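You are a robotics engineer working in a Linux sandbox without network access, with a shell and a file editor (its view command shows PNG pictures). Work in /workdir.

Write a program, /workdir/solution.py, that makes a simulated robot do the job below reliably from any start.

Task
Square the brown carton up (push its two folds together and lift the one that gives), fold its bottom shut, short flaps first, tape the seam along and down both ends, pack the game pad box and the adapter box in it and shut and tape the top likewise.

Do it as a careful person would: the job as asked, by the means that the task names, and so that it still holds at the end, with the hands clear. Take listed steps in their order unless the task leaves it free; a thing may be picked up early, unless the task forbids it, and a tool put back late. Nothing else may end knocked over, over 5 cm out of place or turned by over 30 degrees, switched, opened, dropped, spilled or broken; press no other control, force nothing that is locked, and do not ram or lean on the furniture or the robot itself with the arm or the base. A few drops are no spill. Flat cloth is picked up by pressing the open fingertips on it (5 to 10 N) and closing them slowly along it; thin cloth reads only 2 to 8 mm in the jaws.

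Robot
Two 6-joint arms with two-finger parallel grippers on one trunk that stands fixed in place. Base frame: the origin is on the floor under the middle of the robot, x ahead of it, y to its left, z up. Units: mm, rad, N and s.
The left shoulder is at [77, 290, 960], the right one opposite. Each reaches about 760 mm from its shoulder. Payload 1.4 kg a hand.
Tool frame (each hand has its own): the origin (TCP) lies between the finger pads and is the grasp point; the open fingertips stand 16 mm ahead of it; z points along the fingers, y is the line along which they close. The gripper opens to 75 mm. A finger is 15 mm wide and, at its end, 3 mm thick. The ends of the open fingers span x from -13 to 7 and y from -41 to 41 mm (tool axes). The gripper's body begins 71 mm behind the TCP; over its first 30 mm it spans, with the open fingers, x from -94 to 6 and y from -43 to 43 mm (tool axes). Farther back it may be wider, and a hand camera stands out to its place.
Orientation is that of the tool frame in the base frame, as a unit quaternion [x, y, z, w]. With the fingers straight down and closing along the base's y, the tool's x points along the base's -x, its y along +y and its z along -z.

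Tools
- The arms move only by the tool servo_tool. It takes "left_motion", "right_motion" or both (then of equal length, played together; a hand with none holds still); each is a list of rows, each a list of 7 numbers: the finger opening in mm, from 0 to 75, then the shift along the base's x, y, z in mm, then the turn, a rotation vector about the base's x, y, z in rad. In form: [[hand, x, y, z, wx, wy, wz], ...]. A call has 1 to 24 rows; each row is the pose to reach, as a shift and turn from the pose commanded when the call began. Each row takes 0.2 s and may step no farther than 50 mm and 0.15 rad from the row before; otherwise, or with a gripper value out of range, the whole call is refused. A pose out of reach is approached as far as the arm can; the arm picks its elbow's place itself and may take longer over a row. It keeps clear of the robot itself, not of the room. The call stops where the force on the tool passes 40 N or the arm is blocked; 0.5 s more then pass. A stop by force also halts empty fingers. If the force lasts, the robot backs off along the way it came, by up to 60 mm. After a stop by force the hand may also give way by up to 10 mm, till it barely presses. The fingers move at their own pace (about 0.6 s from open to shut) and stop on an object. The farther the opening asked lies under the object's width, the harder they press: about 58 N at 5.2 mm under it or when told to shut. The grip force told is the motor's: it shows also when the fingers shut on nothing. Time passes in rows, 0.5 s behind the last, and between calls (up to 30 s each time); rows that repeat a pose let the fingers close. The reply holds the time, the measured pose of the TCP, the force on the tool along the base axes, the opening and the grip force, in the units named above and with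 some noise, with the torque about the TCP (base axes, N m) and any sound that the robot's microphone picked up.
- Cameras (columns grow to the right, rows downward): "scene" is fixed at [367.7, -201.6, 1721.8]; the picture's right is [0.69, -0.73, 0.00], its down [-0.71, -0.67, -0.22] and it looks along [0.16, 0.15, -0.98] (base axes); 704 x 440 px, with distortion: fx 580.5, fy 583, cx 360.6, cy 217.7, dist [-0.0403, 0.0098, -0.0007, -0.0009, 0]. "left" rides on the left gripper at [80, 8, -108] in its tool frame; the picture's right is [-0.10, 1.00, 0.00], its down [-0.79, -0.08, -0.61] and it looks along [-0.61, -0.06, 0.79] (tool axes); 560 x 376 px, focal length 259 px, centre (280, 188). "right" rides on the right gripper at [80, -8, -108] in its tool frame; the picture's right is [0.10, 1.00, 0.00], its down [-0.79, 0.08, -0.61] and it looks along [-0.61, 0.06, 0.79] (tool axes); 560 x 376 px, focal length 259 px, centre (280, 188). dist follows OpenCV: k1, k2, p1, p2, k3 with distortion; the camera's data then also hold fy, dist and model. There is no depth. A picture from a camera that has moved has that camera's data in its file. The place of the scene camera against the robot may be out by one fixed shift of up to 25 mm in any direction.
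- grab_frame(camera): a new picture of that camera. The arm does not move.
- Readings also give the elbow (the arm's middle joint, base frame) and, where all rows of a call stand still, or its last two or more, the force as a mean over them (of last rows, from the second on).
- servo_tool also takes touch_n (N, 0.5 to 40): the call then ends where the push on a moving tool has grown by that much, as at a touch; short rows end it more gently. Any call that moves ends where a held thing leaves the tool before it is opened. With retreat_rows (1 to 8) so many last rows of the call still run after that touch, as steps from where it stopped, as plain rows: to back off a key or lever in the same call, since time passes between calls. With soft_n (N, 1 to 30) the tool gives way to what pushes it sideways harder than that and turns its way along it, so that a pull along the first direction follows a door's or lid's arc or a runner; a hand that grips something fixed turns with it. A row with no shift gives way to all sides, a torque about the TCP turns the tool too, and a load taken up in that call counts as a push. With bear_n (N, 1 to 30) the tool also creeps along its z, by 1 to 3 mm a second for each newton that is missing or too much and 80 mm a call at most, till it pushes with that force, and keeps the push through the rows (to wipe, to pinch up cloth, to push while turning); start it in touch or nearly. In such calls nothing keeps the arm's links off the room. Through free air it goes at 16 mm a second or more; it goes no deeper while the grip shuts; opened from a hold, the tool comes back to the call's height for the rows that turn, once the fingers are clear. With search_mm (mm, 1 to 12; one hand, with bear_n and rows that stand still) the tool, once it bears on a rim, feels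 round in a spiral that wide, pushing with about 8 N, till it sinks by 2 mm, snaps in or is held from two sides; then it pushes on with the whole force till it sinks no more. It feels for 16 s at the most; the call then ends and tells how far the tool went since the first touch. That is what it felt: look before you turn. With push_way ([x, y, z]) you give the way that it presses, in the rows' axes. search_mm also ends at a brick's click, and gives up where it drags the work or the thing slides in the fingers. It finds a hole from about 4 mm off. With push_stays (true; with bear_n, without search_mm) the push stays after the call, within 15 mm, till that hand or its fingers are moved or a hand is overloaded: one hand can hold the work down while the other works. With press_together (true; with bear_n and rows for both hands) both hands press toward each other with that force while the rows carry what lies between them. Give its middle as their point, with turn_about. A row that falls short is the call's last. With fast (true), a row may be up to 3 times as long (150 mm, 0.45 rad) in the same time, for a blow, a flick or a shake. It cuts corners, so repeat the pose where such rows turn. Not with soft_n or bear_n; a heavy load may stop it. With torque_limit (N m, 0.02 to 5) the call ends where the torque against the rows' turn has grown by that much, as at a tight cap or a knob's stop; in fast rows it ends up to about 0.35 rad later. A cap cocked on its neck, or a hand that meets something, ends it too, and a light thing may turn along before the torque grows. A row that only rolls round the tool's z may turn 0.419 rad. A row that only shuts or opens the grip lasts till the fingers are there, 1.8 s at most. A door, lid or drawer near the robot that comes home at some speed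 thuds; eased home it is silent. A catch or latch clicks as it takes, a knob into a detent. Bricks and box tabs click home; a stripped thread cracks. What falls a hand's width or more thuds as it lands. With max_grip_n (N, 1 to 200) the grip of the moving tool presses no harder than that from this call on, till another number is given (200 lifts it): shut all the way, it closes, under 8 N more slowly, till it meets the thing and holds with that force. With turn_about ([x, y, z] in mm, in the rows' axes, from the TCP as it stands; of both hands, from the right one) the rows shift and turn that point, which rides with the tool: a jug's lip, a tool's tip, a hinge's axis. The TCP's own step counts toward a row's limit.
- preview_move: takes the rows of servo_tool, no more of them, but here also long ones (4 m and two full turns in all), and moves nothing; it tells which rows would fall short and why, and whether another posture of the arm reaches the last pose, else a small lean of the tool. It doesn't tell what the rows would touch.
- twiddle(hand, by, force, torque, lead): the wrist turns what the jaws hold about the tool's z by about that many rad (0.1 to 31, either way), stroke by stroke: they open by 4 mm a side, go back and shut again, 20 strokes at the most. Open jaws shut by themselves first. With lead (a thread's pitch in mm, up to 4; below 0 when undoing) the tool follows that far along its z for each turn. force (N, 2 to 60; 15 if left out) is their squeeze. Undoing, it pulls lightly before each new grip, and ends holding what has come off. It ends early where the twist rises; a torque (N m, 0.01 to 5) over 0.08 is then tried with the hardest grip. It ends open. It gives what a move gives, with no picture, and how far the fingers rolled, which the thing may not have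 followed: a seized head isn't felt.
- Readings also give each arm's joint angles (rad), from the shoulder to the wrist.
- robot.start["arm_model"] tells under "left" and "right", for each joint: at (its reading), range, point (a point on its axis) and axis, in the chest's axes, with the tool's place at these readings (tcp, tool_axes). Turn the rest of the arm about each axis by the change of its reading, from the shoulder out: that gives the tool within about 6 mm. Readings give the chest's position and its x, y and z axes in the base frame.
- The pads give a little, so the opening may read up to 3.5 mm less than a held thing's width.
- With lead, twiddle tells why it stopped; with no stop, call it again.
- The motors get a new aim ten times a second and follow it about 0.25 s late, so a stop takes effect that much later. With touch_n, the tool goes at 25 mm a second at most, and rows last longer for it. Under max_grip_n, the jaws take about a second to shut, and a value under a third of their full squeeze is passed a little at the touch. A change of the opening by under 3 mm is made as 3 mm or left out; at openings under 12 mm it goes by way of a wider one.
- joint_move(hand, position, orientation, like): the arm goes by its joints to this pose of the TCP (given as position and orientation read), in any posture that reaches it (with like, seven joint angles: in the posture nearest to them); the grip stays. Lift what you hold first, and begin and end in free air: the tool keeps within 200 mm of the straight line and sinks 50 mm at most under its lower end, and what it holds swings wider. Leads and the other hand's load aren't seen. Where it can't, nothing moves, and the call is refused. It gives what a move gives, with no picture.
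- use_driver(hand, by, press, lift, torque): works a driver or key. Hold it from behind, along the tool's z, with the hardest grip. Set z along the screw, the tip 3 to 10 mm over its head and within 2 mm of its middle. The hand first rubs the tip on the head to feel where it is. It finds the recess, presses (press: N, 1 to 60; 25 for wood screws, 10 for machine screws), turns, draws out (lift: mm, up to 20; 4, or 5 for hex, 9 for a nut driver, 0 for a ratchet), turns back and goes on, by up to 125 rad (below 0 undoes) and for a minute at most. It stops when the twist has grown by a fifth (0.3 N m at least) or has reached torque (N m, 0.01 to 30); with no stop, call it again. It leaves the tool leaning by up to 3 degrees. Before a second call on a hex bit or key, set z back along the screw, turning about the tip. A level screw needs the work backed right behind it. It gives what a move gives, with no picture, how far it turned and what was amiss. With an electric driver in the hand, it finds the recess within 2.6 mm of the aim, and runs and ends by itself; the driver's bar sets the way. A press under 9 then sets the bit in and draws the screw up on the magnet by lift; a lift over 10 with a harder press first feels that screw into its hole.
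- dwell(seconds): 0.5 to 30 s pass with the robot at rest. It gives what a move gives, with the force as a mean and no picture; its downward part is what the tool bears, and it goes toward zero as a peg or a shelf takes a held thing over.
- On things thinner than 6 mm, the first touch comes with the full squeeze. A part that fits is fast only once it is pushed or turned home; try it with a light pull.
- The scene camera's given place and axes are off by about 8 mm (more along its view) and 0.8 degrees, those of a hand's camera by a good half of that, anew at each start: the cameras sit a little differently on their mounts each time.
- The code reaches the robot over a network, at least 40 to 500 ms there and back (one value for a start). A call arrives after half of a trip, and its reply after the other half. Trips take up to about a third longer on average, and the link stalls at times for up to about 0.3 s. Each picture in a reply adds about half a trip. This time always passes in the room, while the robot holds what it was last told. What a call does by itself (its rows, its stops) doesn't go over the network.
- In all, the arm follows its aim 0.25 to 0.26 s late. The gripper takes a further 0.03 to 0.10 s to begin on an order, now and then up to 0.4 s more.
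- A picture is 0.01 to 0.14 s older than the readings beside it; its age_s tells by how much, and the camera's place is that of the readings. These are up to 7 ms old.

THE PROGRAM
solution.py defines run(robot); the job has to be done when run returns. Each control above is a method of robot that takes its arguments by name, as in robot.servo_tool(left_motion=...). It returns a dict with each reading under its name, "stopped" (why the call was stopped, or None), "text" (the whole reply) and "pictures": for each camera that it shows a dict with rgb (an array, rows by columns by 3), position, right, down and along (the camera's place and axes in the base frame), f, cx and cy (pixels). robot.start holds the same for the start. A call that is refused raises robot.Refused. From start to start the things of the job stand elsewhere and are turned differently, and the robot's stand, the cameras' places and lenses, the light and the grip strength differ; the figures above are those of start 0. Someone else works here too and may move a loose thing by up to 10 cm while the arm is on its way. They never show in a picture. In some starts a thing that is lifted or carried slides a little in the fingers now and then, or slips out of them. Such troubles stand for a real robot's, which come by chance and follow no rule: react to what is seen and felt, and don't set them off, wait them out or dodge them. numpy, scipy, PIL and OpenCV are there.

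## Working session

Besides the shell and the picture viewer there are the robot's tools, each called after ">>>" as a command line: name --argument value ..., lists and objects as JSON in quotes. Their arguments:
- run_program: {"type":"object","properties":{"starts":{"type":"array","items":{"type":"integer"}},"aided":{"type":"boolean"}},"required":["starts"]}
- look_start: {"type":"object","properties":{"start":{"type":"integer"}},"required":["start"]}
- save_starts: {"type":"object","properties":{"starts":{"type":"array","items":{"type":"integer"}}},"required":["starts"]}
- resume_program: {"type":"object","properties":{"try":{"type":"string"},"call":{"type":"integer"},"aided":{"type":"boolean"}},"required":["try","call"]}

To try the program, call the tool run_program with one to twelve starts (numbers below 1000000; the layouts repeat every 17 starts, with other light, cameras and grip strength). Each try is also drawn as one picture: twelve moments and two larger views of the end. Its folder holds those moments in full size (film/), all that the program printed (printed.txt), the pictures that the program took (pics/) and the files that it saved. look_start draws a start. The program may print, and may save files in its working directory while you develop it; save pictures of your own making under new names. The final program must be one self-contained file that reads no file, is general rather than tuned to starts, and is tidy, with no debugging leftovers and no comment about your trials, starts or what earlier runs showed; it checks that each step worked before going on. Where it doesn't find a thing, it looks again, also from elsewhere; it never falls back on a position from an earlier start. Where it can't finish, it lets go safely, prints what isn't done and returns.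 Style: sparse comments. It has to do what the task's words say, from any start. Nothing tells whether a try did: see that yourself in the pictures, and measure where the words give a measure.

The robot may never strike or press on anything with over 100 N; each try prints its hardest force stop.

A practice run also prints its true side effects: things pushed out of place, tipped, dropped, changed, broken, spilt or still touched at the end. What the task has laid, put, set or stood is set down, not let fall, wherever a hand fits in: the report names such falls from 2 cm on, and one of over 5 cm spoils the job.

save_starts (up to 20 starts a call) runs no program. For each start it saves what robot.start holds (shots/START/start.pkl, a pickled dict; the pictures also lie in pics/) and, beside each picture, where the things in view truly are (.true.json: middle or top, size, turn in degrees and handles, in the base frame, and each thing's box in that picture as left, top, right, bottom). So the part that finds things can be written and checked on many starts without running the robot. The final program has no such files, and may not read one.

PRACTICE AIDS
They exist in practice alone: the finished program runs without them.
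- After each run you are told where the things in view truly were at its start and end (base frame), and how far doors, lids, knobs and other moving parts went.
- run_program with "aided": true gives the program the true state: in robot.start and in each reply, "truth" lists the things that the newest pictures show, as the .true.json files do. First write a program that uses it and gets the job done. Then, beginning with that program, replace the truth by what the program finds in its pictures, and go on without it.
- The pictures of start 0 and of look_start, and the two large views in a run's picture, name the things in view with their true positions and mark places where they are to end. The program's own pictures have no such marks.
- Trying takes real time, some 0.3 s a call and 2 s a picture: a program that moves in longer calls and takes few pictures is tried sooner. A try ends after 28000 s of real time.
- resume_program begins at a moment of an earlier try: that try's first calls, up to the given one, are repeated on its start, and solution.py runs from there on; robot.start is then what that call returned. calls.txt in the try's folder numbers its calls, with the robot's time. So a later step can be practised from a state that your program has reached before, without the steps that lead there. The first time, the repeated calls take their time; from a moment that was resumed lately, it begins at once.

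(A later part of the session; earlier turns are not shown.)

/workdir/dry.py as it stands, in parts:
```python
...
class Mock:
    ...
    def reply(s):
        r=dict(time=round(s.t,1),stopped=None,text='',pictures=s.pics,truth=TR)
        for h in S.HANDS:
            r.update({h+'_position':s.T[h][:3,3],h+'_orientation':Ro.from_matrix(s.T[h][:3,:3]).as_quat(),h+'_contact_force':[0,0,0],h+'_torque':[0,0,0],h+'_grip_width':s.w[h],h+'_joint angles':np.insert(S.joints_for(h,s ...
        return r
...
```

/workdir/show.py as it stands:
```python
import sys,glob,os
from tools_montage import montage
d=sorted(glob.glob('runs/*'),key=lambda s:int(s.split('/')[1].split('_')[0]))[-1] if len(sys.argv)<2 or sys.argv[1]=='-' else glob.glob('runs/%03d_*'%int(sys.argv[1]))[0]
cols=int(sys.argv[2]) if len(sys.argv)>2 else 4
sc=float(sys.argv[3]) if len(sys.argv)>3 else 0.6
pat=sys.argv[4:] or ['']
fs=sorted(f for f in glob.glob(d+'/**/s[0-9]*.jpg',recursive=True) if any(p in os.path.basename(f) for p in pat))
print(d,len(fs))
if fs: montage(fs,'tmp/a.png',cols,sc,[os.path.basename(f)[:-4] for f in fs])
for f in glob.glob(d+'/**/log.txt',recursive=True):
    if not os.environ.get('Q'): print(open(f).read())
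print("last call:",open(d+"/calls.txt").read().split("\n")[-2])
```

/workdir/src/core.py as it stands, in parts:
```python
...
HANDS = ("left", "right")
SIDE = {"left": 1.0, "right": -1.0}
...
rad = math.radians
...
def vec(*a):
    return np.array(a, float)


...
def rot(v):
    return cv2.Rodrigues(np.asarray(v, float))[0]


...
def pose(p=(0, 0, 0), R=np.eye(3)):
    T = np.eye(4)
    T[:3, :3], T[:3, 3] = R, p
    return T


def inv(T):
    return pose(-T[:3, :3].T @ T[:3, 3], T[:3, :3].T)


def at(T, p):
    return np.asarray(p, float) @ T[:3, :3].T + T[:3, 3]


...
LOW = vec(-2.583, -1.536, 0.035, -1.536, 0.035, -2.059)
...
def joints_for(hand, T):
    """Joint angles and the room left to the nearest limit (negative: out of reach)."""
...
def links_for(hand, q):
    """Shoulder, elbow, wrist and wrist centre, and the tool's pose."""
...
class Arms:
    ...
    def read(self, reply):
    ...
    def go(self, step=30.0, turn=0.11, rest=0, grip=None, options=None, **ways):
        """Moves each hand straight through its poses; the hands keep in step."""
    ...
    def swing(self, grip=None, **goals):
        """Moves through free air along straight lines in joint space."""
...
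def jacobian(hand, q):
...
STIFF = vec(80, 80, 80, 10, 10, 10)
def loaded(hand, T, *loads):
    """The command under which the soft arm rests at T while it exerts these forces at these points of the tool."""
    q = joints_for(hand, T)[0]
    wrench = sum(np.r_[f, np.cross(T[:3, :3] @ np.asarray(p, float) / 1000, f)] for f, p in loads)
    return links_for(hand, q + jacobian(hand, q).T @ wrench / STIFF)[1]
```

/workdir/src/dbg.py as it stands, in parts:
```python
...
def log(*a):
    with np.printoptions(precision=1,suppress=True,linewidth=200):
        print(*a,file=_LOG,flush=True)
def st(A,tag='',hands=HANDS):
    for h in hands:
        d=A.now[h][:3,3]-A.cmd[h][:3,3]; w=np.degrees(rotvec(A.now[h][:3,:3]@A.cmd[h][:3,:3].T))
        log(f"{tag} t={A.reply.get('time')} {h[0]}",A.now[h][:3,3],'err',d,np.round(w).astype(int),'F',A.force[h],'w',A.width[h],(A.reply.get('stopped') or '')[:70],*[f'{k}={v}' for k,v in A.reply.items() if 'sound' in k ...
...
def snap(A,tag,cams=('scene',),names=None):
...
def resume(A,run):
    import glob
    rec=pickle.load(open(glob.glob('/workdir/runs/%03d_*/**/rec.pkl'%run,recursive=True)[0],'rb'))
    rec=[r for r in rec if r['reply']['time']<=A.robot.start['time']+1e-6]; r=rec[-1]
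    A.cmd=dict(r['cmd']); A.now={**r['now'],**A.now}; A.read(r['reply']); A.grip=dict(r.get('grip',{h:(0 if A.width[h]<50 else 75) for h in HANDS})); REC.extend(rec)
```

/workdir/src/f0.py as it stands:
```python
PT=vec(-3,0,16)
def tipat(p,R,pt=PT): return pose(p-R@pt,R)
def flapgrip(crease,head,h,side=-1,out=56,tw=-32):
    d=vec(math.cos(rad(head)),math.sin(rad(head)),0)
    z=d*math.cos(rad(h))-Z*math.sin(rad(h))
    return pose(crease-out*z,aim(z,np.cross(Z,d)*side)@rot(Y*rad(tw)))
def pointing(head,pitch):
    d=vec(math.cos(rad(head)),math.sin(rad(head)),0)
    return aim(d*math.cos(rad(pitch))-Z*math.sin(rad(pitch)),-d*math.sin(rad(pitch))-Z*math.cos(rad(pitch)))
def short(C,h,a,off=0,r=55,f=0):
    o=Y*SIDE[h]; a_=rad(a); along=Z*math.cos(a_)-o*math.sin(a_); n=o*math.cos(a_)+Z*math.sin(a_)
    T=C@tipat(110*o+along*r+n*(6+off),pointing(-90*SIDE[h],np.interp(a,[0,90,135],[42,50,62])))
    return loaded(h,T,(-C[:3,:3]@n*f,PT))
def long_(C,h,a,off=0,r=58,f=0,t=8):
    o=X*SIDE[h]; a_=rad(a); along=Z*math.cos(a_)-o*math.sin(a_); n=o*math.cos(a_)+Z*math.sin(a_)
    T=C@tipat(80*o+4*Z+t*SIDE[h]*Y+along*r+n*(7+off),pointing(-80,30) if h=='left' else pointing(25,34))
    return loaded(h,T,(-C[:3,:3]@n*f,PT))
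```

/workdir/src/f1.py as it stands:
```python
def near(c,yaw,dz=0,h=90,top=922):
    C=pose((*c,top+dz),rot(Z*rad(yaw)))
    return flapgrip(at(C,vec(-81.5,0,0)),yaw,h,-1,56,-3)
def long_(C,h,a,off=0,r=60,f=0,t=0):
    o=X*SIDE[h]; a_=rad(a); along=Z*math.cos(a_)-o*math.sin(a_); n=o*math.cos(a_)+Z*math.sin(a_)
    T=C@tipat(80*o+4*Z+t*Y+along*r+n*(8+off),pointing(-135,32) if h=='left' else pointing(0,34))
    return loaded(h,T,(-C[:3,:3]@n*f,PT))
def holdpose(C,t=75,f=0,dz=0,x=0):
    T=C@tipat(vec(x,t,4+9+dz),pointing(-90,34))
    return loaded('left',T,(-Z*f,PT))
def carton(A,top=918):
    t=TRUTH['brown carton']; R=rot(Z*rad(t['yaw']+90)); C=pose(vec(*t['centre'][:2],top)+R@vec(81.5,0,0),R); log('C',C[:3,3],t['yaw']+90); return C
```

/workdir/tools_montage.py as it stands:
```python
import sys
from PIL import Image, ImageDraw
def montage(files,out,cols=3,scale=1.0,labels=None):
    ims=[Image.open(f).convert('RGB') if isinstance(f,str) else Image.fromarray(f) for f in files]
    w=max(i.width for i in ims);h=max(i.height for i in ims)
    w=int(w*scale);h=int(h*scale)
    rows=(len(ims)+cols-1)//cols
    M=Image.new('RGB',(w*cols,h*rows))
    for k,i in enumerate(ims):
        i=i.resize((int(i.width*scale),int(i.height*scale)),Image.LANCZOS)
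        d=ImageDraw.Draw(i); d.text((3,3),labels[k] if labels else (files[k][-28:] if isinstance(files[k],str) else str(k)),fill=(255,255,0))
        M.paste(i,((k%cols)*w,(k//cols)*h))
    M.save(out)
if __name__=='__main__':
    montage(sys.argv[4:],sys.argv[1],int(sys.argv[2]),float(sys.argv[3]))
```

View /workdir/tmp/a.png

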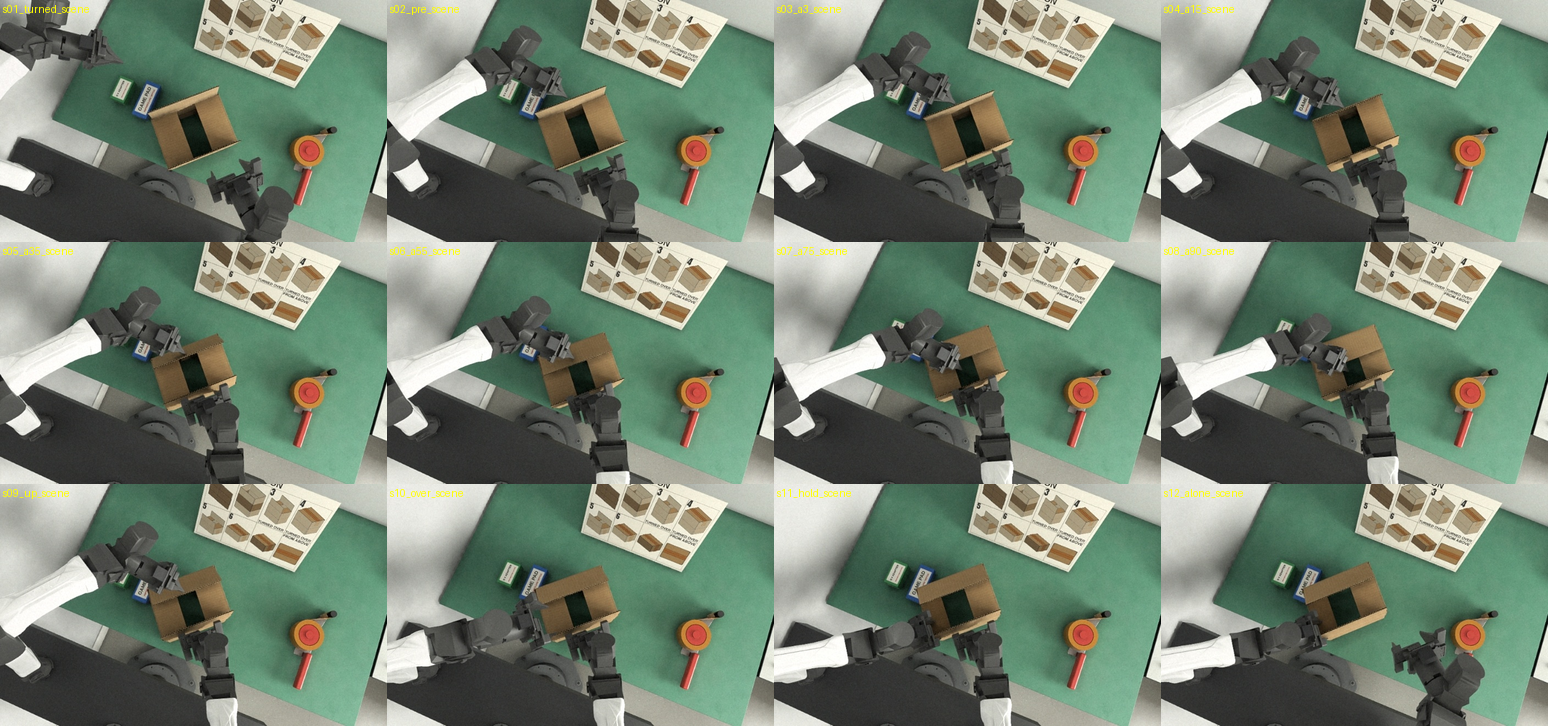

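```bash
cd /workdir
grep -n grab_frame runs/026_start15/calls.txt | tail -12 | head -3
cat > src/e11.py <<'E'
def run(robot):
    A=Arms(robot); resume(A,26)
    C=pose((392.6,-86.4,918),rot(Z*rad(44)))
    def rep(tag):
        for h in HANDS:
            o=X*SIDE[h]
            d=at(inv(C),at(A.now[h],PT))-80*o-4*Z
            log(tag,h,'ang %.0f r %.0f t %.0f'%(math.degrees(math.atan2(-d@o,d[2])),math.hypot(d@o,d[2]),d[1]),'F',A.force[h]@C[:3,:3],A.reply['stopped'] or '')
        snap(A,tag)
    def back(h,a,f): 
        o=X*SIDE[h]; T=long_(C,h,a,-1,26)
        return loaded(h,T,(C[:3,:3]@(-o*f-Z*f*math.tan(rad(a))),PT))
    other={'left':'right','right':'left'}
    for h,ab in (('left',0),('right',35)):
        g=other[h]
        A.go(step=8,**{h:long_(C,h,0,6,62),g:back(g,ab,0)})
        last=0
        for a,f in ((5,6),(35,6.5),(78,6.5)):
            ts=np.linspace(last,a,5)[1:]; fs=[f]*4 if last else np.linspace(0,f,5)[1:]
            A.go(step=6,rest=1,**{h:[long_(C,h,t,0,62,k) for t,k in zip(ts,fs)],g:[back(g,ab,k*math.cos(rad(t))) for t,k in zip(ts,fs)]}); rep(h+'%d'%a); last=a
        if h=='left': A.go(step=8,left=[long_(C,h,60,0,55),long_(C,h,40,5,40)],right=long_(C,g,0,6,40))
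    A.go(right=long_(C,'right',90,0,62,9),left=[long_(C,'left',35,25,40),long_(C,'left',30,30,75)],step=10); rep('up')
    A.swing(left=holdpose(C,dz=85,x=12),grip={'left':70}); rep('over')
    A.go(left=[holdpose(C,dz=35,x=10,f=4),holdpose(C,dz=10,x=3,f=7)],step=8)
    A.go(left=holdpose(C,f=14),rest=2,step=8,grip={'left':50}); rep('hold')
    A.go(right=[long_(C,'right',90,30),long_(C,'right',45,100,t=-100)]); rep('alone')
E
./mk.sh src/core.py src/dbg.py src/gun0.py src/f0.py src/f1.py src/e11.py; python3 dry.py 26 83
```

```text
80:80 147.8 s grab_frame
83:83 151.4 s grab_frame
85:85 154.3 s grab_frame
dry run done: 14 calls, t=186
```

>>> resume_program --try "026_start15" --call 83 --aided true

```text
start 15: the program ran to its end; ended at 188 s after 24 calls; force stops 0; side effects: none; picture: runs/027_start15/film.png
truly, at the start (base frame, mm): brown carton middle [440.0, -85.0, 742.0], turned -90.0 degrees; game pad box middle [450.0, 125.0, 760.0], turned -90.0 degrees; brown carton inside top [395.0, -85.0, 823.0], turned -90.0 degrees; adapter box middle [450.0, 220.0, 765.0], turned -90.0 degrees; red tape gun middle [460.0, -494.0, 769.0], turned 0.0 degrees; brown carton right bottom flap middle [353.0, -275.0, 745.0], turned to -0.0 degrees (shut 90.0, open 0.0); brown carton back bottom flap middle [349.0, -245.0, 751.0], turned to 0.0 degrees (shut 90.0, open 0.0); brown carton left bottom flap middle [353.0, -55.0, 748.0], turned to 0.0 degrees (shut 90.0, open 0.0); brown carton left wall middle [440.0, -55.0, 748.0], turned to 2.0 degrees (shut 90.0, open 0.0); brown carton front bottom flap middle [349.0, -85.0, 742.0], turned to 0.0 degrees (shut 90.0, open 0.0); brown carton back wall middle [440.0, -245.0, 751.0],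 turned to 178.0 degrees (shut 90.0, open 0.0); brown carton left top flap middle [527.0, -55.0, 748.0], turned to 0.0 degrees (shut 90.0, open 0.0); brown carton front top flap middle [531.0, -85.0, 742.0], turned to 0.0 degrees (shut 90.0, open 0.0); brown carton back top flap middle [531.0, -245.0, 751.0], turned to 0.0 degrees (shut 90.0, open 0.0)
truly, at the end (base frame, mm): brown carton middle [381.0, -109.0, 871.0], turned -46.0 degrees; game pad box middle [450.0, 125.0, 760.0], turned -90.0 degrees; brown carton inside top [440.0, -52.0, 916.0], turned -46.0 degrees; adapter box middle [450.0, 220.0, 765.0], turned -90.0 degrees; brown carton left wall middle [365.0, 26.0, 871.0], turned to 87.6 degrees (shut 90.0, open 0.0); brown carton left bottom flap middle [392.0, -4.0, 918.0], turned to 90.1 degrees (shut 90.0, open 0.0); brown carton front bottom flap middle [381.0, -109.0, 963.0], turned to -0.0 degrees (shut 90.0, open 0.0); brown carton front top flap middle [381.0, -109.0, 780.0], turned to -0.1 degrees (shut 90.0, open 0.0); brown carton right bottom flap middle [493.0, -105.0, 917.0], turned to 91.9 degrees (shut 90.0, open 0.0); brown carton back wall middle [504.0, -1.0, 871.0], turned to 92.4 degrees (shut 90.0, open 0.0); brown carton back bottom flap middle [486.0, -17.0, 955.0], turned to 36.4 degrees (shut 90.0, open 0.0); brown carton back top flap middle [503.0, -1.0, 780.0], turned to 1.0 degrees (shut 90.0, open 0.0); brown carton right wall middle [520.0, -136.0, 871.0], turned to 87.6 degrees (shut 90.0, open 0.0); red tape gun middle [460.0, -494.0, 769.0], turned 0.0 degrees
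truly, parts that move: brown carton right bottom flap turns from 90 (shut) to 0 (open) degrees: -0 at the start, -0 to 92.3 on the way, 91.9 at the end; brown carton back bottom flap turns from 90 (shut) to 0 (open) degrees: 0 at the start, -0.3 to 73.1 on the way, 36.4 at the end; brown carton left bottom flap turns from 90 (shut) to 0 (open) degrees: 0 at the start, 0 to 90.4 on the way, 90.1 at the end; brown carton left wall turns from 90 (shut) to 0 (open) degrees: 2 at the start, 2 to 91.9 on the way, 87.6 at the end; brown carton front bottom flap turns from 90 (shut) to 0 (open) degrees: 0 at the start, -0.1 to 9.8 on the way, -0 at the end; brown carton back wall turns from 90 (shut) to 0 (open) degrees: 178 at the start, 88.1 to 178 on the way, 92.4 at the end; brown carton left top flap turns from 90 (shut) to 0 (open) degrees: 0 at the start, 0 to 0 on the way, 0 at the end; brown carton front top flap turns from 90 (shut) to 0 (open) degrees: 0 at the start, -5 to 1.6 on the way, -0.1 at the end
```

```bash
cd /workdir && python3 show.py - 4 0.55
```

```text
runs/027_start15 10
left5 left ang 8 r 60 t 3 F [ 5.1 -1.9  1.2] 
left5 right ang 2 r 36 t -0 F [-3.1  0.2 -0.2] 
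   left5 bB=11.6 fB=5.6 lB=90.2 lW=88.6 rB=92.1 rW=88.6 ncarton[333, -142, 871] y-46.0 t90
left35 left ang 28 r 60 t 1 F [ 6.  -0.2  4.2] 
left35 right ang 0 r 36 t 0 F [-4.2  0.1  0.7] 
   left35 bB=27.7 fB=6.3 lB=90.2 lW=87.8 rB=92.1 rW=87.8 ncarton[332, -143, 871] y-46.0 t90
left78 left ang 75 r 56 t 2 F [ 1.6 -0.9  5.9] 
left78 right ang -8 r 30 t 0 F [ 0.8 -1.3  0.9] 
   left78 bB=73.1 fB=2.1 lB=90.2 lW=87.8 rB=92.1 rW=87.8 ncarton[331, -144, 871] y-46.0 t90
right5 left ang 51 r 28 t 6 F [ 2.6 -0.3  2.2] 
right5 right ang 3 r 73 t -0 F [-5.1 -1.2  0.3] 
   right5 bB=45 fB=9.1 lB=90.2 lW=87.6 rB=92.1 rW=87.6 ncarton[331, -147, 871] y-46.0 t90
right35 left ang 32 r 18 t 6 F [4.7 1.1 2.8] 
right35 right ang 21 r 38 t 5 F [-7.2 -0.7  0.7] 
   right35 bB=53.2 fB=9.8 lB=90.2 lW=87.6 rB=92.1 rW=87.6 ncarton[339, -139, 880] y-46.0 t93
right78 left ang -14 r 25 t -4 F [ 1.   2.5 -0.5] 
right78 right ang 94 r 36 t 2 F [-6.2  0.7  7.1] 
   right78 bB=53.2 fB=1.6 fT=-5 lB=90.1 lW=87.6 rB=92 rW=87.6 ncarton[365, -121, 871] y-48.0 t90
up left ang 2 r 79 t 0 F [ 0.4 -0.6 -0.8] 
up right ang 163 r 52 t 12 F [ 0.8 -0.2 -0.5] 
   up bB=36.6 lB=90.1 lW=87.6 rB=92 rW=87.6 ncarton[367, -120, 871] y-47.0 t90
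over left ang 36 r 116 t 74 F [ 0.7 -2.2  1.4] 
over right ang 163 r 52 t 12 F [ 0.5 -0.8 -0.4] 
   over bB=36.6 lB=90.1 lW=87.6 rB=92 rW=87.6 ncarton[367, -120, 871] y-47.0 t90
hold left ang 138 r 109 t 159 F [ 0.8 -0.3  0.8] 
hold right ang 163 r 52 t 12 F [ 0.7 -0.4 -0.4] 
   hold bB=36.5 lB=90.1 lW=87.6 rB=92 rW=87.6 ncarton[367, -120, 871] y-46.0 t90
alone left ang 138 r 109 t 159 F [0.1 0.6 0.6] 
alone right ang -15 r 123 t -99 F [ 2.1 -0.   0.5] 
   alone bB=36.4 lB=90.1 lW=87.6 rB=91.9 rW=87.6 ncarton[381, -109, 871] y-46.0 t90

last call: 107 188.3 s grab_frame
```

View /workdir/tmp/a.png

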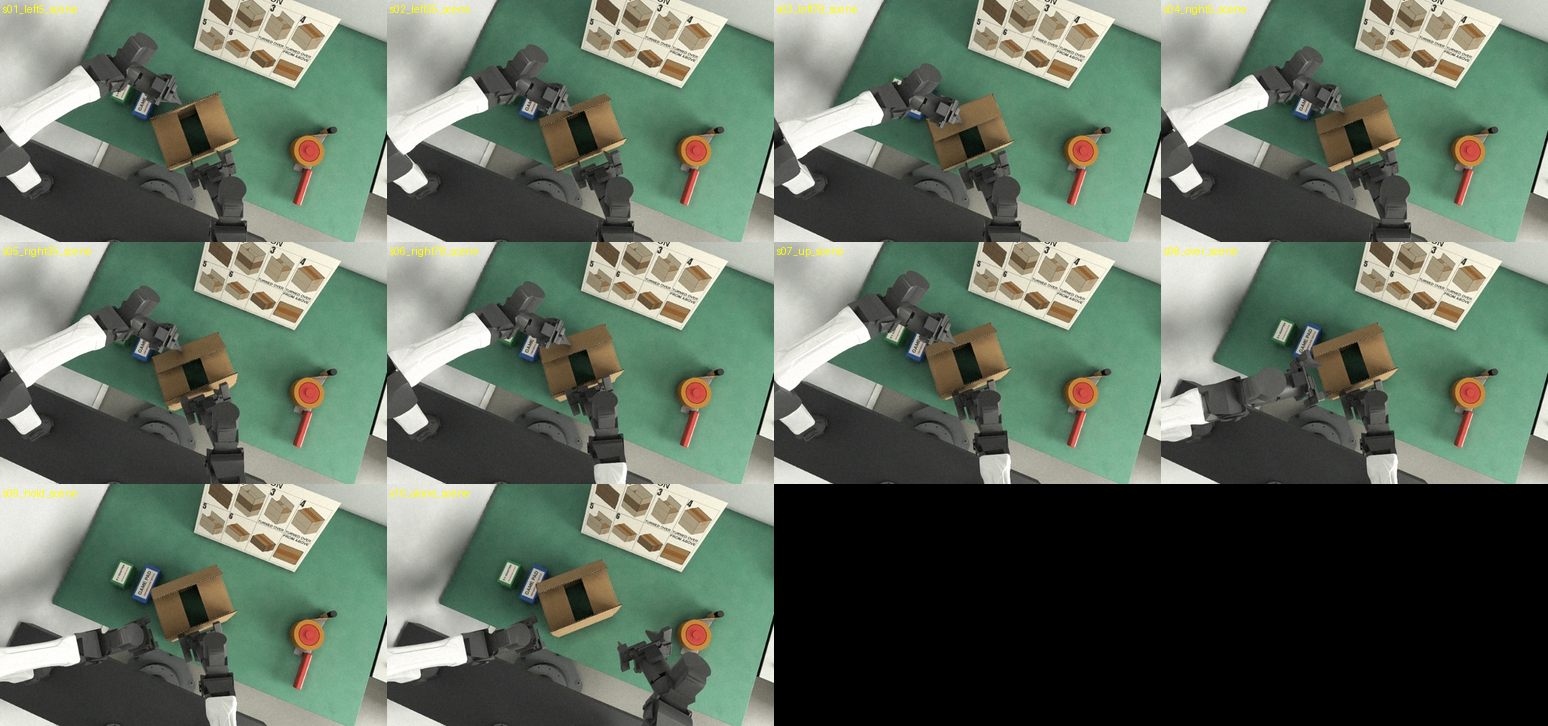

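```bash
cd /workdir
python3 - <<'E'
s=open('src/core.py').read()
s+='''

def track(arms, most=15.0, step=8.0, **ways):
    """Leads the soft arms through poses under load: each step carries on the lag that the last one left."""
    for k in range(max(len(w) for w in ways.values())):
        aims = {}
        for h, way in ways.items():
            q = joints_for(h, way[min(k, len(way) - 1)])[0]
            lag = joints_for(h, arms.cmd[h])[0] - joints_for(h, arms.now[h])[0]
            push = np.linalg.lstsq(jacobian(h, q)[:3].T / STIFF[:, None], lag, rcond=None)[0]
            aims[h] = links_for(h, q + lag * min(1.0, most / max(np.linalg.norm(push), 1e-6)))[1]
        stopped = arms.go(step=step, **aims)
        if stopped:
            return stopped
    return None
'''
open('src/core.py','w').write(s)
s=open('src/f1.py').read()
s=s.replace("pointing(-135,32) if h=='left' else pointing(0,34))","pointing(-135 if h=='left' else 0,np.interp(a,[20,80],[14,34])))")
s=s.replace("    return loaded(h,T,(-C[:3,:3]@n*f,PT))","    return loaded(h,T,(-C[:3,:3]@n*f,PT)) if f else T")
open('src/f1.py','w').write(s)
s=open('src/e11.py').read()
a=s.index('    def back'); b=s.index("    A.go(right=long_(C,'right',90,0,62,9)")
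s=s[:a]+'''    other={'left':'right','right':'left'}
    for h,ab in (('left',0),('right',35)):
        g=other[h]; B=long_(C,g,ab,-2,24)
        A.go(step=8,**{h:long_(C,h,0,6,62),g:B})
        for ts in ((3,10,17,24,32),(41,51,62,74,86)):
            track(A,**{h:[long_(C,h,t,0,62) for t in ts],g:[B]}); rep(h+'%d'%ts[-1])
        if h=='left': A.go(step=8,left=[long_(C,h,60,0,55),long_(C,h,40,5,40)],right=long_(C,g,0,6,40))
'''+s[b:]
open('src/e11.py','w').write(s)
E
./mk.sh src/core.py src/dbg.py src/gun0.py src/f0.py src/f1.py src/e11.py; python3 dry.py 26 83
```

```text
dry run done: 28 calls, t=187
```

>>> resume_program --try "026_start15" --call 83 --aided true

```text
start 15: the program ran to its end; ended at 193 s after 36 calls; force stops 0; side effects: carton left is still touched; picture: runs/028_start15/film.png
truly, at the start (base frame, mm): brown carton middle [440.0, -85.0, 742.0], turned -90.0 degrees; game pad box middle [450.0, 125.0, 760.0], turned -90.0 degrees; brown carton inside top [395.0, -85.0, 823.0], turned -90.0 degrees; adapter box middle [450.0, 220.0, 765.0], turned -90.0 degrees; red tape gun middle [460.0, -494.0, 769.0], turned 0.0 degrees; brown carton right bottom flap middle [353.0, -275.0, 745.0], turned to -0.0 degrees (shut 90.0, open 0.0); brown carton back bottom flap middle [349.0, -245.0, 751.0], turned to 0.0 degrees (shut 90.0, open 0.0); brown carton left bottom flap middle [353.0, -55.0, 748.0], turned to 0.0 degrees (shut 90.0, open 0.0); brown carton left wall middle [440.0, -55.0, 748.0], turned to 2.0 degrees (shut 90.0, open 0.0); brown carton front bottom flap middle [349.0, -85.0, 742.0], turned to 0.0 degrees (shut 90.0, open 0.0); brown carton back wall middle [440.0, -245.0, 751.0], turned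 to 178.0 degrees (shut 90.0, open 0.0); brown carton left top flap middle [527.0, -55.0, 748.0], turned to 0.0 degrees (shut 90.0, open 0.0); brown carton front top flap middle [531.0, -85.0, 742.0], turned to 0.0 degrees (shut 90.0, open 0.0); brown carton back top flap middle [531.0, -245.0, 751.0], turned to 0.0 degrees (shut 90.0, open 0.0)
truly, at the end (base frame, mm): brown carton middle [393.0, -102.0, 871.0], turned -44.0 degrees; game pad box middle [450.0, 125.0, 760.0], turned -90.0 degrees; brown carton inside top [449.0, -43.0, 916.0], turned -44.0 degrees; adapter box middle [450.0, 220.0, 765.0], turned -90.0 degrees; brown carton left wall middle [371.0, 32.0, 871.0], turned to 87.6 degrees (shut 90.0, open 0.0); brown carton left bottom flap middle [399.0, 3.0, 918.0], turned to 90.0 degrees (shut 90.0, open 0.0); brown carton front bottom flap middle [393.0, -102.0, 963.0], turned to 1.0 degrees (shut 90.0, open 0.0); brown carton back bottom flap middle [492.0, -8.0, 953.0], turned to 40.6 degrees (shut 90.0, open 0.0); brown carton front top flap middle [394.0, -102.0, 780.0], turned to 1.4 degrees (shut 90.0, open 0.0); brown carton back wall middle [511.0, 11.0, 871.0], turned to 92.4 degrees (shut 90.0, open 0.0); brown carton right bottom flap middle [504.0, -94.0, 917.0], turned to 91.8 degrees (shut 90.0, open 0.0); brown carton back top flap middle [510.0, 11.0, 780.0], turned to 0.6 degrees (shut 90.0, open 0.0); brown carton right wall middle [533.0, -123.0, 871.0], turned to 87.6 degrees (shut 90.0, open 0.0); red tape gun middle [460.0, -494.0, 769.0], turned 0.0 degrees
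truly, parts that move: brown carton right bottom flap turns from 90 (shut) to 0 (open) degrees: -0 at the start, -0 to 92.1 on the way, 91.8 at the end; brown carton back bottom flap turns from 90 (shut) to 0 (open) degrees: 0 at the start, -0.3 to 79.1 on the way, 40.6 at the end; brown carton left bottom flap turns from 90 (shut) to 0 (open) degrees: 0 at the start, 0 to 90.2 on the way, 90 at the end; brown carton left wall turns from 90 (shut) to 0 (open) degrees: 2 at the start, 2 to 89.2 on the way, 87.6 at the end; brown carton front bottom flap turns from 90 (shut) to 0 (open) degrees: 0 at the start, 0 to 5 on the way, 1 at the end; brown carton back wall turns from 90 (shut) to 0 (open) degrees: 178 at the start, 90.8 to 178 on the way, 92.4 at the end; brown carton left top flap turns from 90 (shut) to 0 (open) degrees: 0 at the start, 0 to 0 on the way, 0 at the end; brown carton front top flap turns from 90 (shut) to 0 (open) degrees: 0 at the start, 0 to 1.4 on the way, 1.4 at the end
```

```bash
cd /workdir && python3 show.py - 4 0.55
```

```text
runs/028_start15 8
left32 left ang 17 r 65 t -3 F [ 7.6 -3.5  1.1] 
left32 right ang -15 r 24 t 0 F [-4.4  0.8  0. ] 
   left32 bB=13.9 fB=3.4 lB=90.2 lW=87.6 rB=92.1 rW=87.6 ncarton[330, -147, 871] y-46.0 t89
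left86 left ang 78 r 87 t 5 F [-0.6 -0.4  3.2] 
left86 right ang -15 r 24 t 0 F [-1.5 -0.2  0.3] 
   left86 bB=73.5 lB=90.2 lW=87.8 rB=92.1 rW=87.8 ncarton[331, -147, 871] y-46.0 t90
right32 left ang 28 r 20 t 4 F [-1.   1.   2.7] 
right32 right ang 25 r 64 t -1 F [-3.4  2.1 -2.7] 
   right32 bB=74 lB=90 lW=87.6 rB=91.9 rW=87.6 ncarton[387, -92, 871] y-45.0 t90
right86 left ang 17 r 26 t -0 F [-1.8  3.6  1.1] 
right86 right ang 79 r 61 t -0 F [-1.  -0.8  0.9] 
   right86 bB=68.3 lB=90 lW=87.6 rB=91.8 rW=87.6 ncarton[390, -95, 871] y-44.0 t90
up left ang 2 r 81 t -0 F [-0.2  0.9 -0.6] 
up right ang 163 r 51 t 12 F [-0.1 -0.8  0.4] 
   up bB=40.7 lB=90 lW=87.6 rB=91.8 rW=87.6 ncarton[391, -96, 871] y-45.0 t90
over left ang 35 r 117 t 72 F [ 0.2 -0.6 -2.2] 
over right ang 163 r 51 t 12 F [ 0.8 -0.6  0.5] 
   over bB=40.7 lB=90 lW=87.6 rB=91.8 rW=87.6 ncarton[391, -96, 871] y-45.0 t90
hold left ang 103 r 72 t 101 F [ 0.2  5.6 16.4] 
hold right ang 163 r 51 t 12 F [-0.  -0.2 -0.2] 
   hold bB=40.6 lB=90 lW=87.6 rB=91.8 rW=87.6 ncarton[393, -102, 871] y-44.0 t90
alone left ang 103 r 72 t 101 F [-1.2  6.1 15.9] 
alone right ang -16 r 124 t -99 F [ 0.7  3.8 -2.2] 
   alone bB=40.6 lB=90 lW=87.6 rB=91.8 rW=87.6 ncarton[393, -102, 871] y-44.0 t90

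last call: 119 193.2 s grab_frame
```

View /workdir/tmp/a.png

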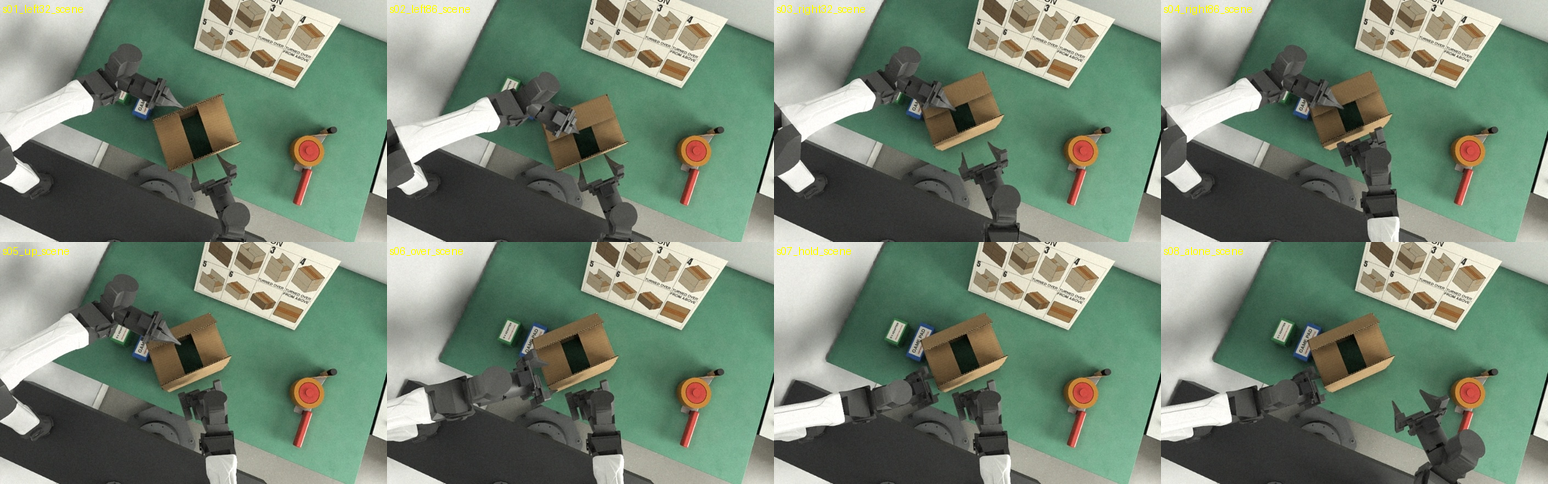

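```bash
cd /workdir && python3 - <<'E'
s=open('src/core.py').read()
s=s[:s.index('def track(')]+'''def exerted(arms, hand, point):
    """The force that the hand exerts at this point of the tool, judged by how far the joints lag."""
    q = joints_for(hand, arms.now[hand])[0]
    J = jacobian(hand, q)
    arm = arms.now[hand][:3, :3] @ np.asarray(point, float) / 1000
    lever = J[:3] + np.cross(J[3:].T, arm).T
    weight = vec(1, 1, 1, 4, 4, 4)
    torque = (joints_for(hand, arms.cmd[hand])[0] - q) * STIFF
    return np.linalg.lstsq(lever.T * weight[:, None], torque * weight, rcond=None)[0]
'''
open('src/core.py','w').write(s)
E
cat > src/f2.py <<'E'
class Flap:
    def __init__(s,C,hand,out,half,dz,heading,pitches):
        s.hand=hand; s.o=C[:3,:3]@out; s.hinge=at(C,half*out+dz*Z); s.heading=heading+math.degrees(math.atan2(C[1,0],C[0,0])); s.pitches=pitches
    def normal(s,a): return s.o*math.cos(rad(a))+Z*math.sin(rad(a))
    def pose(s,a,r,off=0,f=0,fa=None):
        T=tipat(s.hinge+r*s.normal(a+90)+(8+off)*s.normal(a),pointing(s.heading,np.interp(a,*s.pitches)))
        return loaded(s.hand,T,(-f*s.normal(a if fa is None else fa),PT))
    def read(s,A):
        d=at(A.now[s.hand],PT)-s.hinge; x,z=-d@s.o,d[2]; r=math.sqrt(max(x*x+z*z-64,1))
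        return math.degrees(math.atan2(x,z)+math.atan2(8,r)),r
def fold(A,F,B,hb,end,r0=58):
    f=3.; a=0; r=r0
    for k in range(22):
        nxt=min(a+10,end)
        fa=max(a,0)+2
        A.go(step=8,**{F.hand:F.pose(nxt,r0+np.clip(0.6*(r0-r),-10,10),0,f,fa),B.hand:B.pose(0,hb,-2,f*math.cos(rad(fa)))})
        a,r=F.read(A); e=exerted(A,F.hand,PT); f=float(np.clip(-e@F.normal(a),2,11))
        log('a %.0f r %.0f f %.1f tan %.1f'%(a,r,f,e@F.normal(a+90)),'back',np.round([-(at(A.now[B.hand],PT)-B.hinge)@B.o+8,(at(A.now[B.hand],PT)-B.hinge)[2],-exerted(A,B.hand,PT)@B.o],1))
        if k%3==2: snap(A,'k%d'%k)
        if a>end-6: break
E
cat > src/e11.py <<'E'
def run(robot):
    A=Arms(robot); resume(A,26)
    C=pose((392.6,-86.4,918),rot(Z*rad(44)))
    L=Flap(C,'left',X,80,4,-135,([0,70],[20,34])); R=Flap(C,'right',-X,80,4,0,([18,46],[10,36]))
    A.go(step=8,left=L.pose(0,24,2),right=R.pose(0,58,4))
    fold(A,R,L,24,80); snap(A,'near')
    A.go(step=10,right=[R.pose(60,55,5),R.pose(35,45,15),R.pose(0,10,15),R.pose(0,-6,0)],left=[L.pose(0,24,8),L.pose(0,58,6)])
    fold(A,L,R,-6,85); snap(A,'far')
    A.go(step=10,left=[L.pose(60,58,10),L.pose(40,60,30)],right=R.pose(0,20,40)); snap(A,'up')
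    C=carton(A)
    A.swing(left=holdpose(C,dz=85),grip={'left':70},right=tipat(vec(380,-330,1000),pointing(20,50))); snap(A,'over')
    A.go(left=[holdpose(C,dz=40,f=5),holdpose(C,dz=15,f=11)],step=6)
    A.go(left=holdpose(C,f=16),rest=2,step=6,grip={'left':50}); st(A,'hold',['left']); snap(A,'hold')
E
./mk.sh src/core.py src/dbg.py src/gun0.py src/f0.py src/f1.py src/f2.py src/e11.py; python3 dry.py 26 83
```

```text
call 9 right margin -0.06 row 17/17 [ 318. -159.  916.] [ 0.22 -0.35  3.11 -0.99  1.03 -0.11] ['go:172', 'run:341']
call 10 right margin -0.05 row 1/5 [ 319. -158.  918.] [ 0.22 -0.35  3.11 -0.99  1.03 -0.1 ] ['fold:330', 'run:342']
call 11 right margin -0.05 row 3/3 [ 321. -156.  921.] [ 0.23 -0.34  3.1  -1.01  1.04 -0.1 ] ['fold:330', 'run:342']
call 12 right margin -0.05 row 3/3 [ 321. -157.  920.] [ 0.23 -0.34  3.1  -1.01  1.04 -0.1 ] ['fold:330', 'run:342']
call 13 right margin -0.05 row 3/3 [ 320. -157.  918.] [ 0.23 -0.34  3.1  -1.    1.04 -0.1 ] ['fold:330', 'run:342']
call 14 right margin -0.06 row 2/10 [ 307. -169.  927.] [ 0.17 -0.58  3.11 -0.75  0.98 -0.12] ['go:172', 'run:343']
dry run done: 18 calls, t=182
```

>>> resume_program --try "026_start15" --call 83 --aided true

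```text
start 15: the program ran to its end; ended at 188 s after 34 calls; force stops 0; side effects: carton back bottom is still touched; picture: runs/029_start15/film.png
truly, at the start (base frame, mm): brown carton middle [440.0, -85.0, 742.0], turned -90.0 degrees; game pad box middle [450.0, 125.0, 760.0], turned -90.0 degrees; brown carton inside top [395.0, -85.0, 823.0], turned -90.0 degrees; adapter box middle [450.0, 220.0, 765.0], turned -90.0 degrees; red tape gun middle [460.0, -494.0, 769.0], turned 0.0 degrees; brown carton right bottom flap middle [353.0, -275.0, 745.0], turned to -0.0 degrees (shut 90.0, open 0.0); brown carton back bottom flap middle [349.0, -245.0, 751.0], turned to 0.0 degrees (shut 90.0, open 0.0); brown carton left bottom flap middle [353.0, -55.0, 748.0], turned to 0.0 degrees (shut 90.0, open 0.0); brown carton left wall middle [440.0, -55.0, 748.0], turned to 2.0 degrees (shut 90.0, open 0.0); brown carton front bottom flap middle [349.0, -85.0, 742.0], turned to 0.0 degrees (shut 90.0, open 0.0); brown carton back wall middle [440.0, -245.0, 751.0], turned to 178.0 degrees (shut 90.0, open 0.0); brown carton left top flap middle [527.0, -55.0, 748.0], turned to 0.0 degrees (shut 90.0, open 0.0); brown carton front top flap middle [531.0, -85.0, 742.0], turned to 0.0 degrees (shut 90.0, open 0.0); brown carton back top flap middle [531.0, -245.0, 751.0], turned to 0.0 degrees (shut 90.0, open 0.0)
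truly, at the end (base frame, mm): brown carton middle [309.0, -155.0, 871.0], turned -40.0 degrees; game pad box middle [450.0, 125.0, 760.0], turned -90.0 degrees; brown carton inside top [362.0, -92.0, 916.0], turned -40.0 degrees; adapter box middle [450.0, 220.0, 765.0], turned -90.0 degrees; brown carton left bottom flap middle [310.0, -50.0, 918.0], turned to 90.1 degrees (shut 90.0, open 0.0); brown carton back bottom flap middle [398.0, -60.0, 944.0], turned to 56.5 degrees (shut 90.0, open 0.0); brown carton left wall middle [280.0, -22.0, 871.0], turned to 87.6 degrees (shut 90.0, open 0.0); brown carton back wall middle [420.0, -34.0, 871.0], turned to 92.4 degrees (shut 90.0, open 0.0); brown carton front bottom flap middle [324.0, -137.0, 956.0], turned to 34.7 degrees (shut 90.0, open 0.0); brown carton right bottom flap middle [420.0, -139.0, 917.0], turned to 92.0 degrees (shut 90.0, open 0.0); brown carton right wall middle [450.0, -167.0, 871.0], turned to 87.6 degrees (shut 90.0, open 0.0); red tape gun middle [460.0, -494.0, 769.0], turned 0.0 degrees
truly, parts that move: brown carton right bottom flap turns from 90 (shut) to 0 (open) degrees: -0 at the start, -0 to 92.1 on the way, 92 at the end; brown carton back bottom flap turns from 90 (shut) to 0 (open) degrees: 0 at the start, -0.3 to 77.3 on the way, 56.5 at the end; brown carton left bottom flap turns from 90 (shut) to 0 (open) degrees: 0 at the start, 0 to 90.2 on the way, 90.1 at the end; brown carton left wall turns from 90 (shut) to 0 (open) degrees: 2 at the start, 2 to 91.1 on the way, 87.6 at the end; brown carton front bottom flap turns from 90 (shut) to 0 (open) degrees: 0 at the start, 0 to 72.4 on the way, 34.7 at the end; brown carton back wall turns from 90 (shut) to 0 (open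) degrees: 178 at the start, 88.9 to 178 on the way, 92.4 at the end; brown carton left top flap turns from 90 (shut) to 0 (open) degrees: 0 at the start, 0 to 0 on the way, 0 at the end; brown carton front top flap turns from 90 (shut) to 0 (open) degrees: 0 at the start, -1 to 1.1 on the way, 0.9 at the end
```

```bash
cd /workdir && python3 show.py - 4 0.5
```

```text
runs/029_start15 10
a 10 r 58 f 5.1 tan 0.2 back [ 6.1 23.2  2.2]
a 19 r 57 f 6.3 tan 0.5 back [ 6.9 23.   4.1]
a 29 r 55 f 6.4 tan 0.8 back [ 5.8 23.3  5.2]
   k2 bB=8.6 fB=19.9 lB=90.2 lW=88.4 rB=92.1 rW=88.4 ncarton[335, -141, 871] y-45.0 t90
a 40 r 55 f 6.1 tan 1.1 back [ 3.8 23.3  5.3]
a 49 r 57 f 7.9 tan 1.3 back [ 1.5 23.1  4.6]
a 59 r 56 f 10.1 tan 2.1 back [ 1.9 23.   4.9]
   k5 bB=8.6 bT=1.9 fB=50 lB=90.2 lW=87.9 rB=92.1 rW=87.9 ncarton[337, -139, 871] y-45.0 t90
a 75 r 52 f 7.5 tan 1.5 back [ 4.8 23.7  4.5]
   near bB=7.1 fB=72.4 lB=90.2 lW=87.6 rB=92.1 rW=87.6 ncarton[335, -141, 871] y-45.0 t90
   TEXT ['right hand out of reach, approached as far as the arm can: row 15 (row 15: joint 3 at its end (1 is at the shoulder); short by 4.0 mm and 0.017 rad)']
   TEXT ['right hand out of reach, approached as far as the arm can: row 2 (row 2: joint 3 at its end (1 is at the shoulder); short by 5.0 mm and 0.017 rad)']
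a 5 r 58 f 2.0 tan 0.0 back [-8.8 12.3  0. ]
   TEXT ['right hand out of reach, approached as far as the arm can: row 2 (row 2: joint 3 at its end (1 is at the shoulder); short by 7.0 mm and 0.017 rad)']
a 17 r 57 f 2.0 tan 0.0 back [-2.7  9.   0. ]
   TEXT ['right hand out of reach, approached as far as the arm can: row 2 (row 2: joint 3 at its end (1 is at the shoulder); short by 5.0 mm and 0.017 rad)']
a 20 r 55 f 2.0 tan 0.0 back [0.8 8.7 0. ]
   k2 bB=7.9 fB=34.8 lB=90.1 lW=87.6 rB=92 rW=87.6 ncarton[329, -148, 871] y-46.0 t88
   TEXT ['right hand out of reach, approached as far as the arm can: row 2 (row 2: joint 3 at its end (1 is at the shoulder); short by 5.0 mm and 0.017 rad)']
a 24 r 57 f 2.0 tan 0.0 back [3.5 8.4 0. ]
   TEXT ['right hand out of reach, approached as far as the arm can: row 2 (row 2: joint 3 at its end (1 is at the shoulder); short by 5.0 mm and 0.017 rad)']
a 28 r 57 f 2.0 tan 0.0 back [5.1 8.1 0. ]
   TEXT ['right hand out of reach, approached as far as the arm can: row 2 (row 2: joint 3 at its end (1 is at the shoulder); short by 5.0 mm and 0.0 rad)']
a 36 r 57 f 2.0 tan 0.0 back [6.7 8.  0. ]
   k5 bB=27.3 fB=34.8 lB=90.1 lW=87.6 rB=92 rW=87.6 ncarton[335, -145, 871] y-46.0 t88
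   TEXT ['right hand out of reach, approached as far as the arm can: row 2 (row 2: joint 3 at its end (1 is at the shoulder); short by 5.0 mm and 0.0 rad)']
a 49 r 56 f 2.0 tan 0.0 back [7.6 7.7 0. ]
   TEXT ['right hand out of reach, approached as far as the arm can: row 2 (row 2: joint 3 at its end (1 is at the shoulder); short by 6.0 mm and 0.0 rad)']
a 65 r 70 f 2.0 tan 0.0 back [7.5 7.6 0. ]
   TEXT ['right hand out of reach, approached as far as the arm can: row 3 (row 3: joint 3 at its end (1 is at the shoulder); short by 6.0 mm and 0.0 rad)']
a 73 r 69 f 2.0 tan 0.0 back [9.4 7.3 0. ]
   k8 bB=66.8 fB=34.8 lB=90.1 lW=88.9 rB=92 rW=88.9 ncarton[336, -144, 871] y-45.0 t90
   TEXT ['right hand out of reach, approached as far as the arm can: row 2 (row 2: joint 3 at its end (1 is at the shoulder); short by 5.0 mm and 0.0 rad)']
a 83 r 75 f 2.0 tan 0.0 back [9.7 7.2 0. ]
   far bB=77 fB=34.8 lB=90.1 lW=88.9 rB=92 rW=88.9 ncarton[336, -144, 871] y-45.0 t90
   TEXT ['right hand out of reach, approached as far as the arm can: row 2 (row 2: joint 3 at its end (1 is at the shoulder); short by 10.0 mm and 0.0 rad)']
   up bB=77.3 fB=34.8 lB=90.1 lW=88.9 rB=92 rW=88.9 ncarton[335, -145, 871] y-45.0 t90
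C [392.6 -87.4 918. ] 45.0
   over bB=39.5 fB=34.7 lB=90.1 lW=91.1 rB=92 rW=91.1 ncarton[316, -146, 871] y-39.0 t90
hold t=188.2 l [335.3  -3.1 926.1] err [ 66.9 -53.6  85.3] [-16 -18   4] F [-4.3  4.6 21.9] w 51.7 
   hold bB=56.5 fB=34.7 lB=90.1 lW=87.6 rB=92 rW=87.6 ncarton[309, -155, 871] y-40.0 t90

last call: 117 188.3 s grab_frame
```

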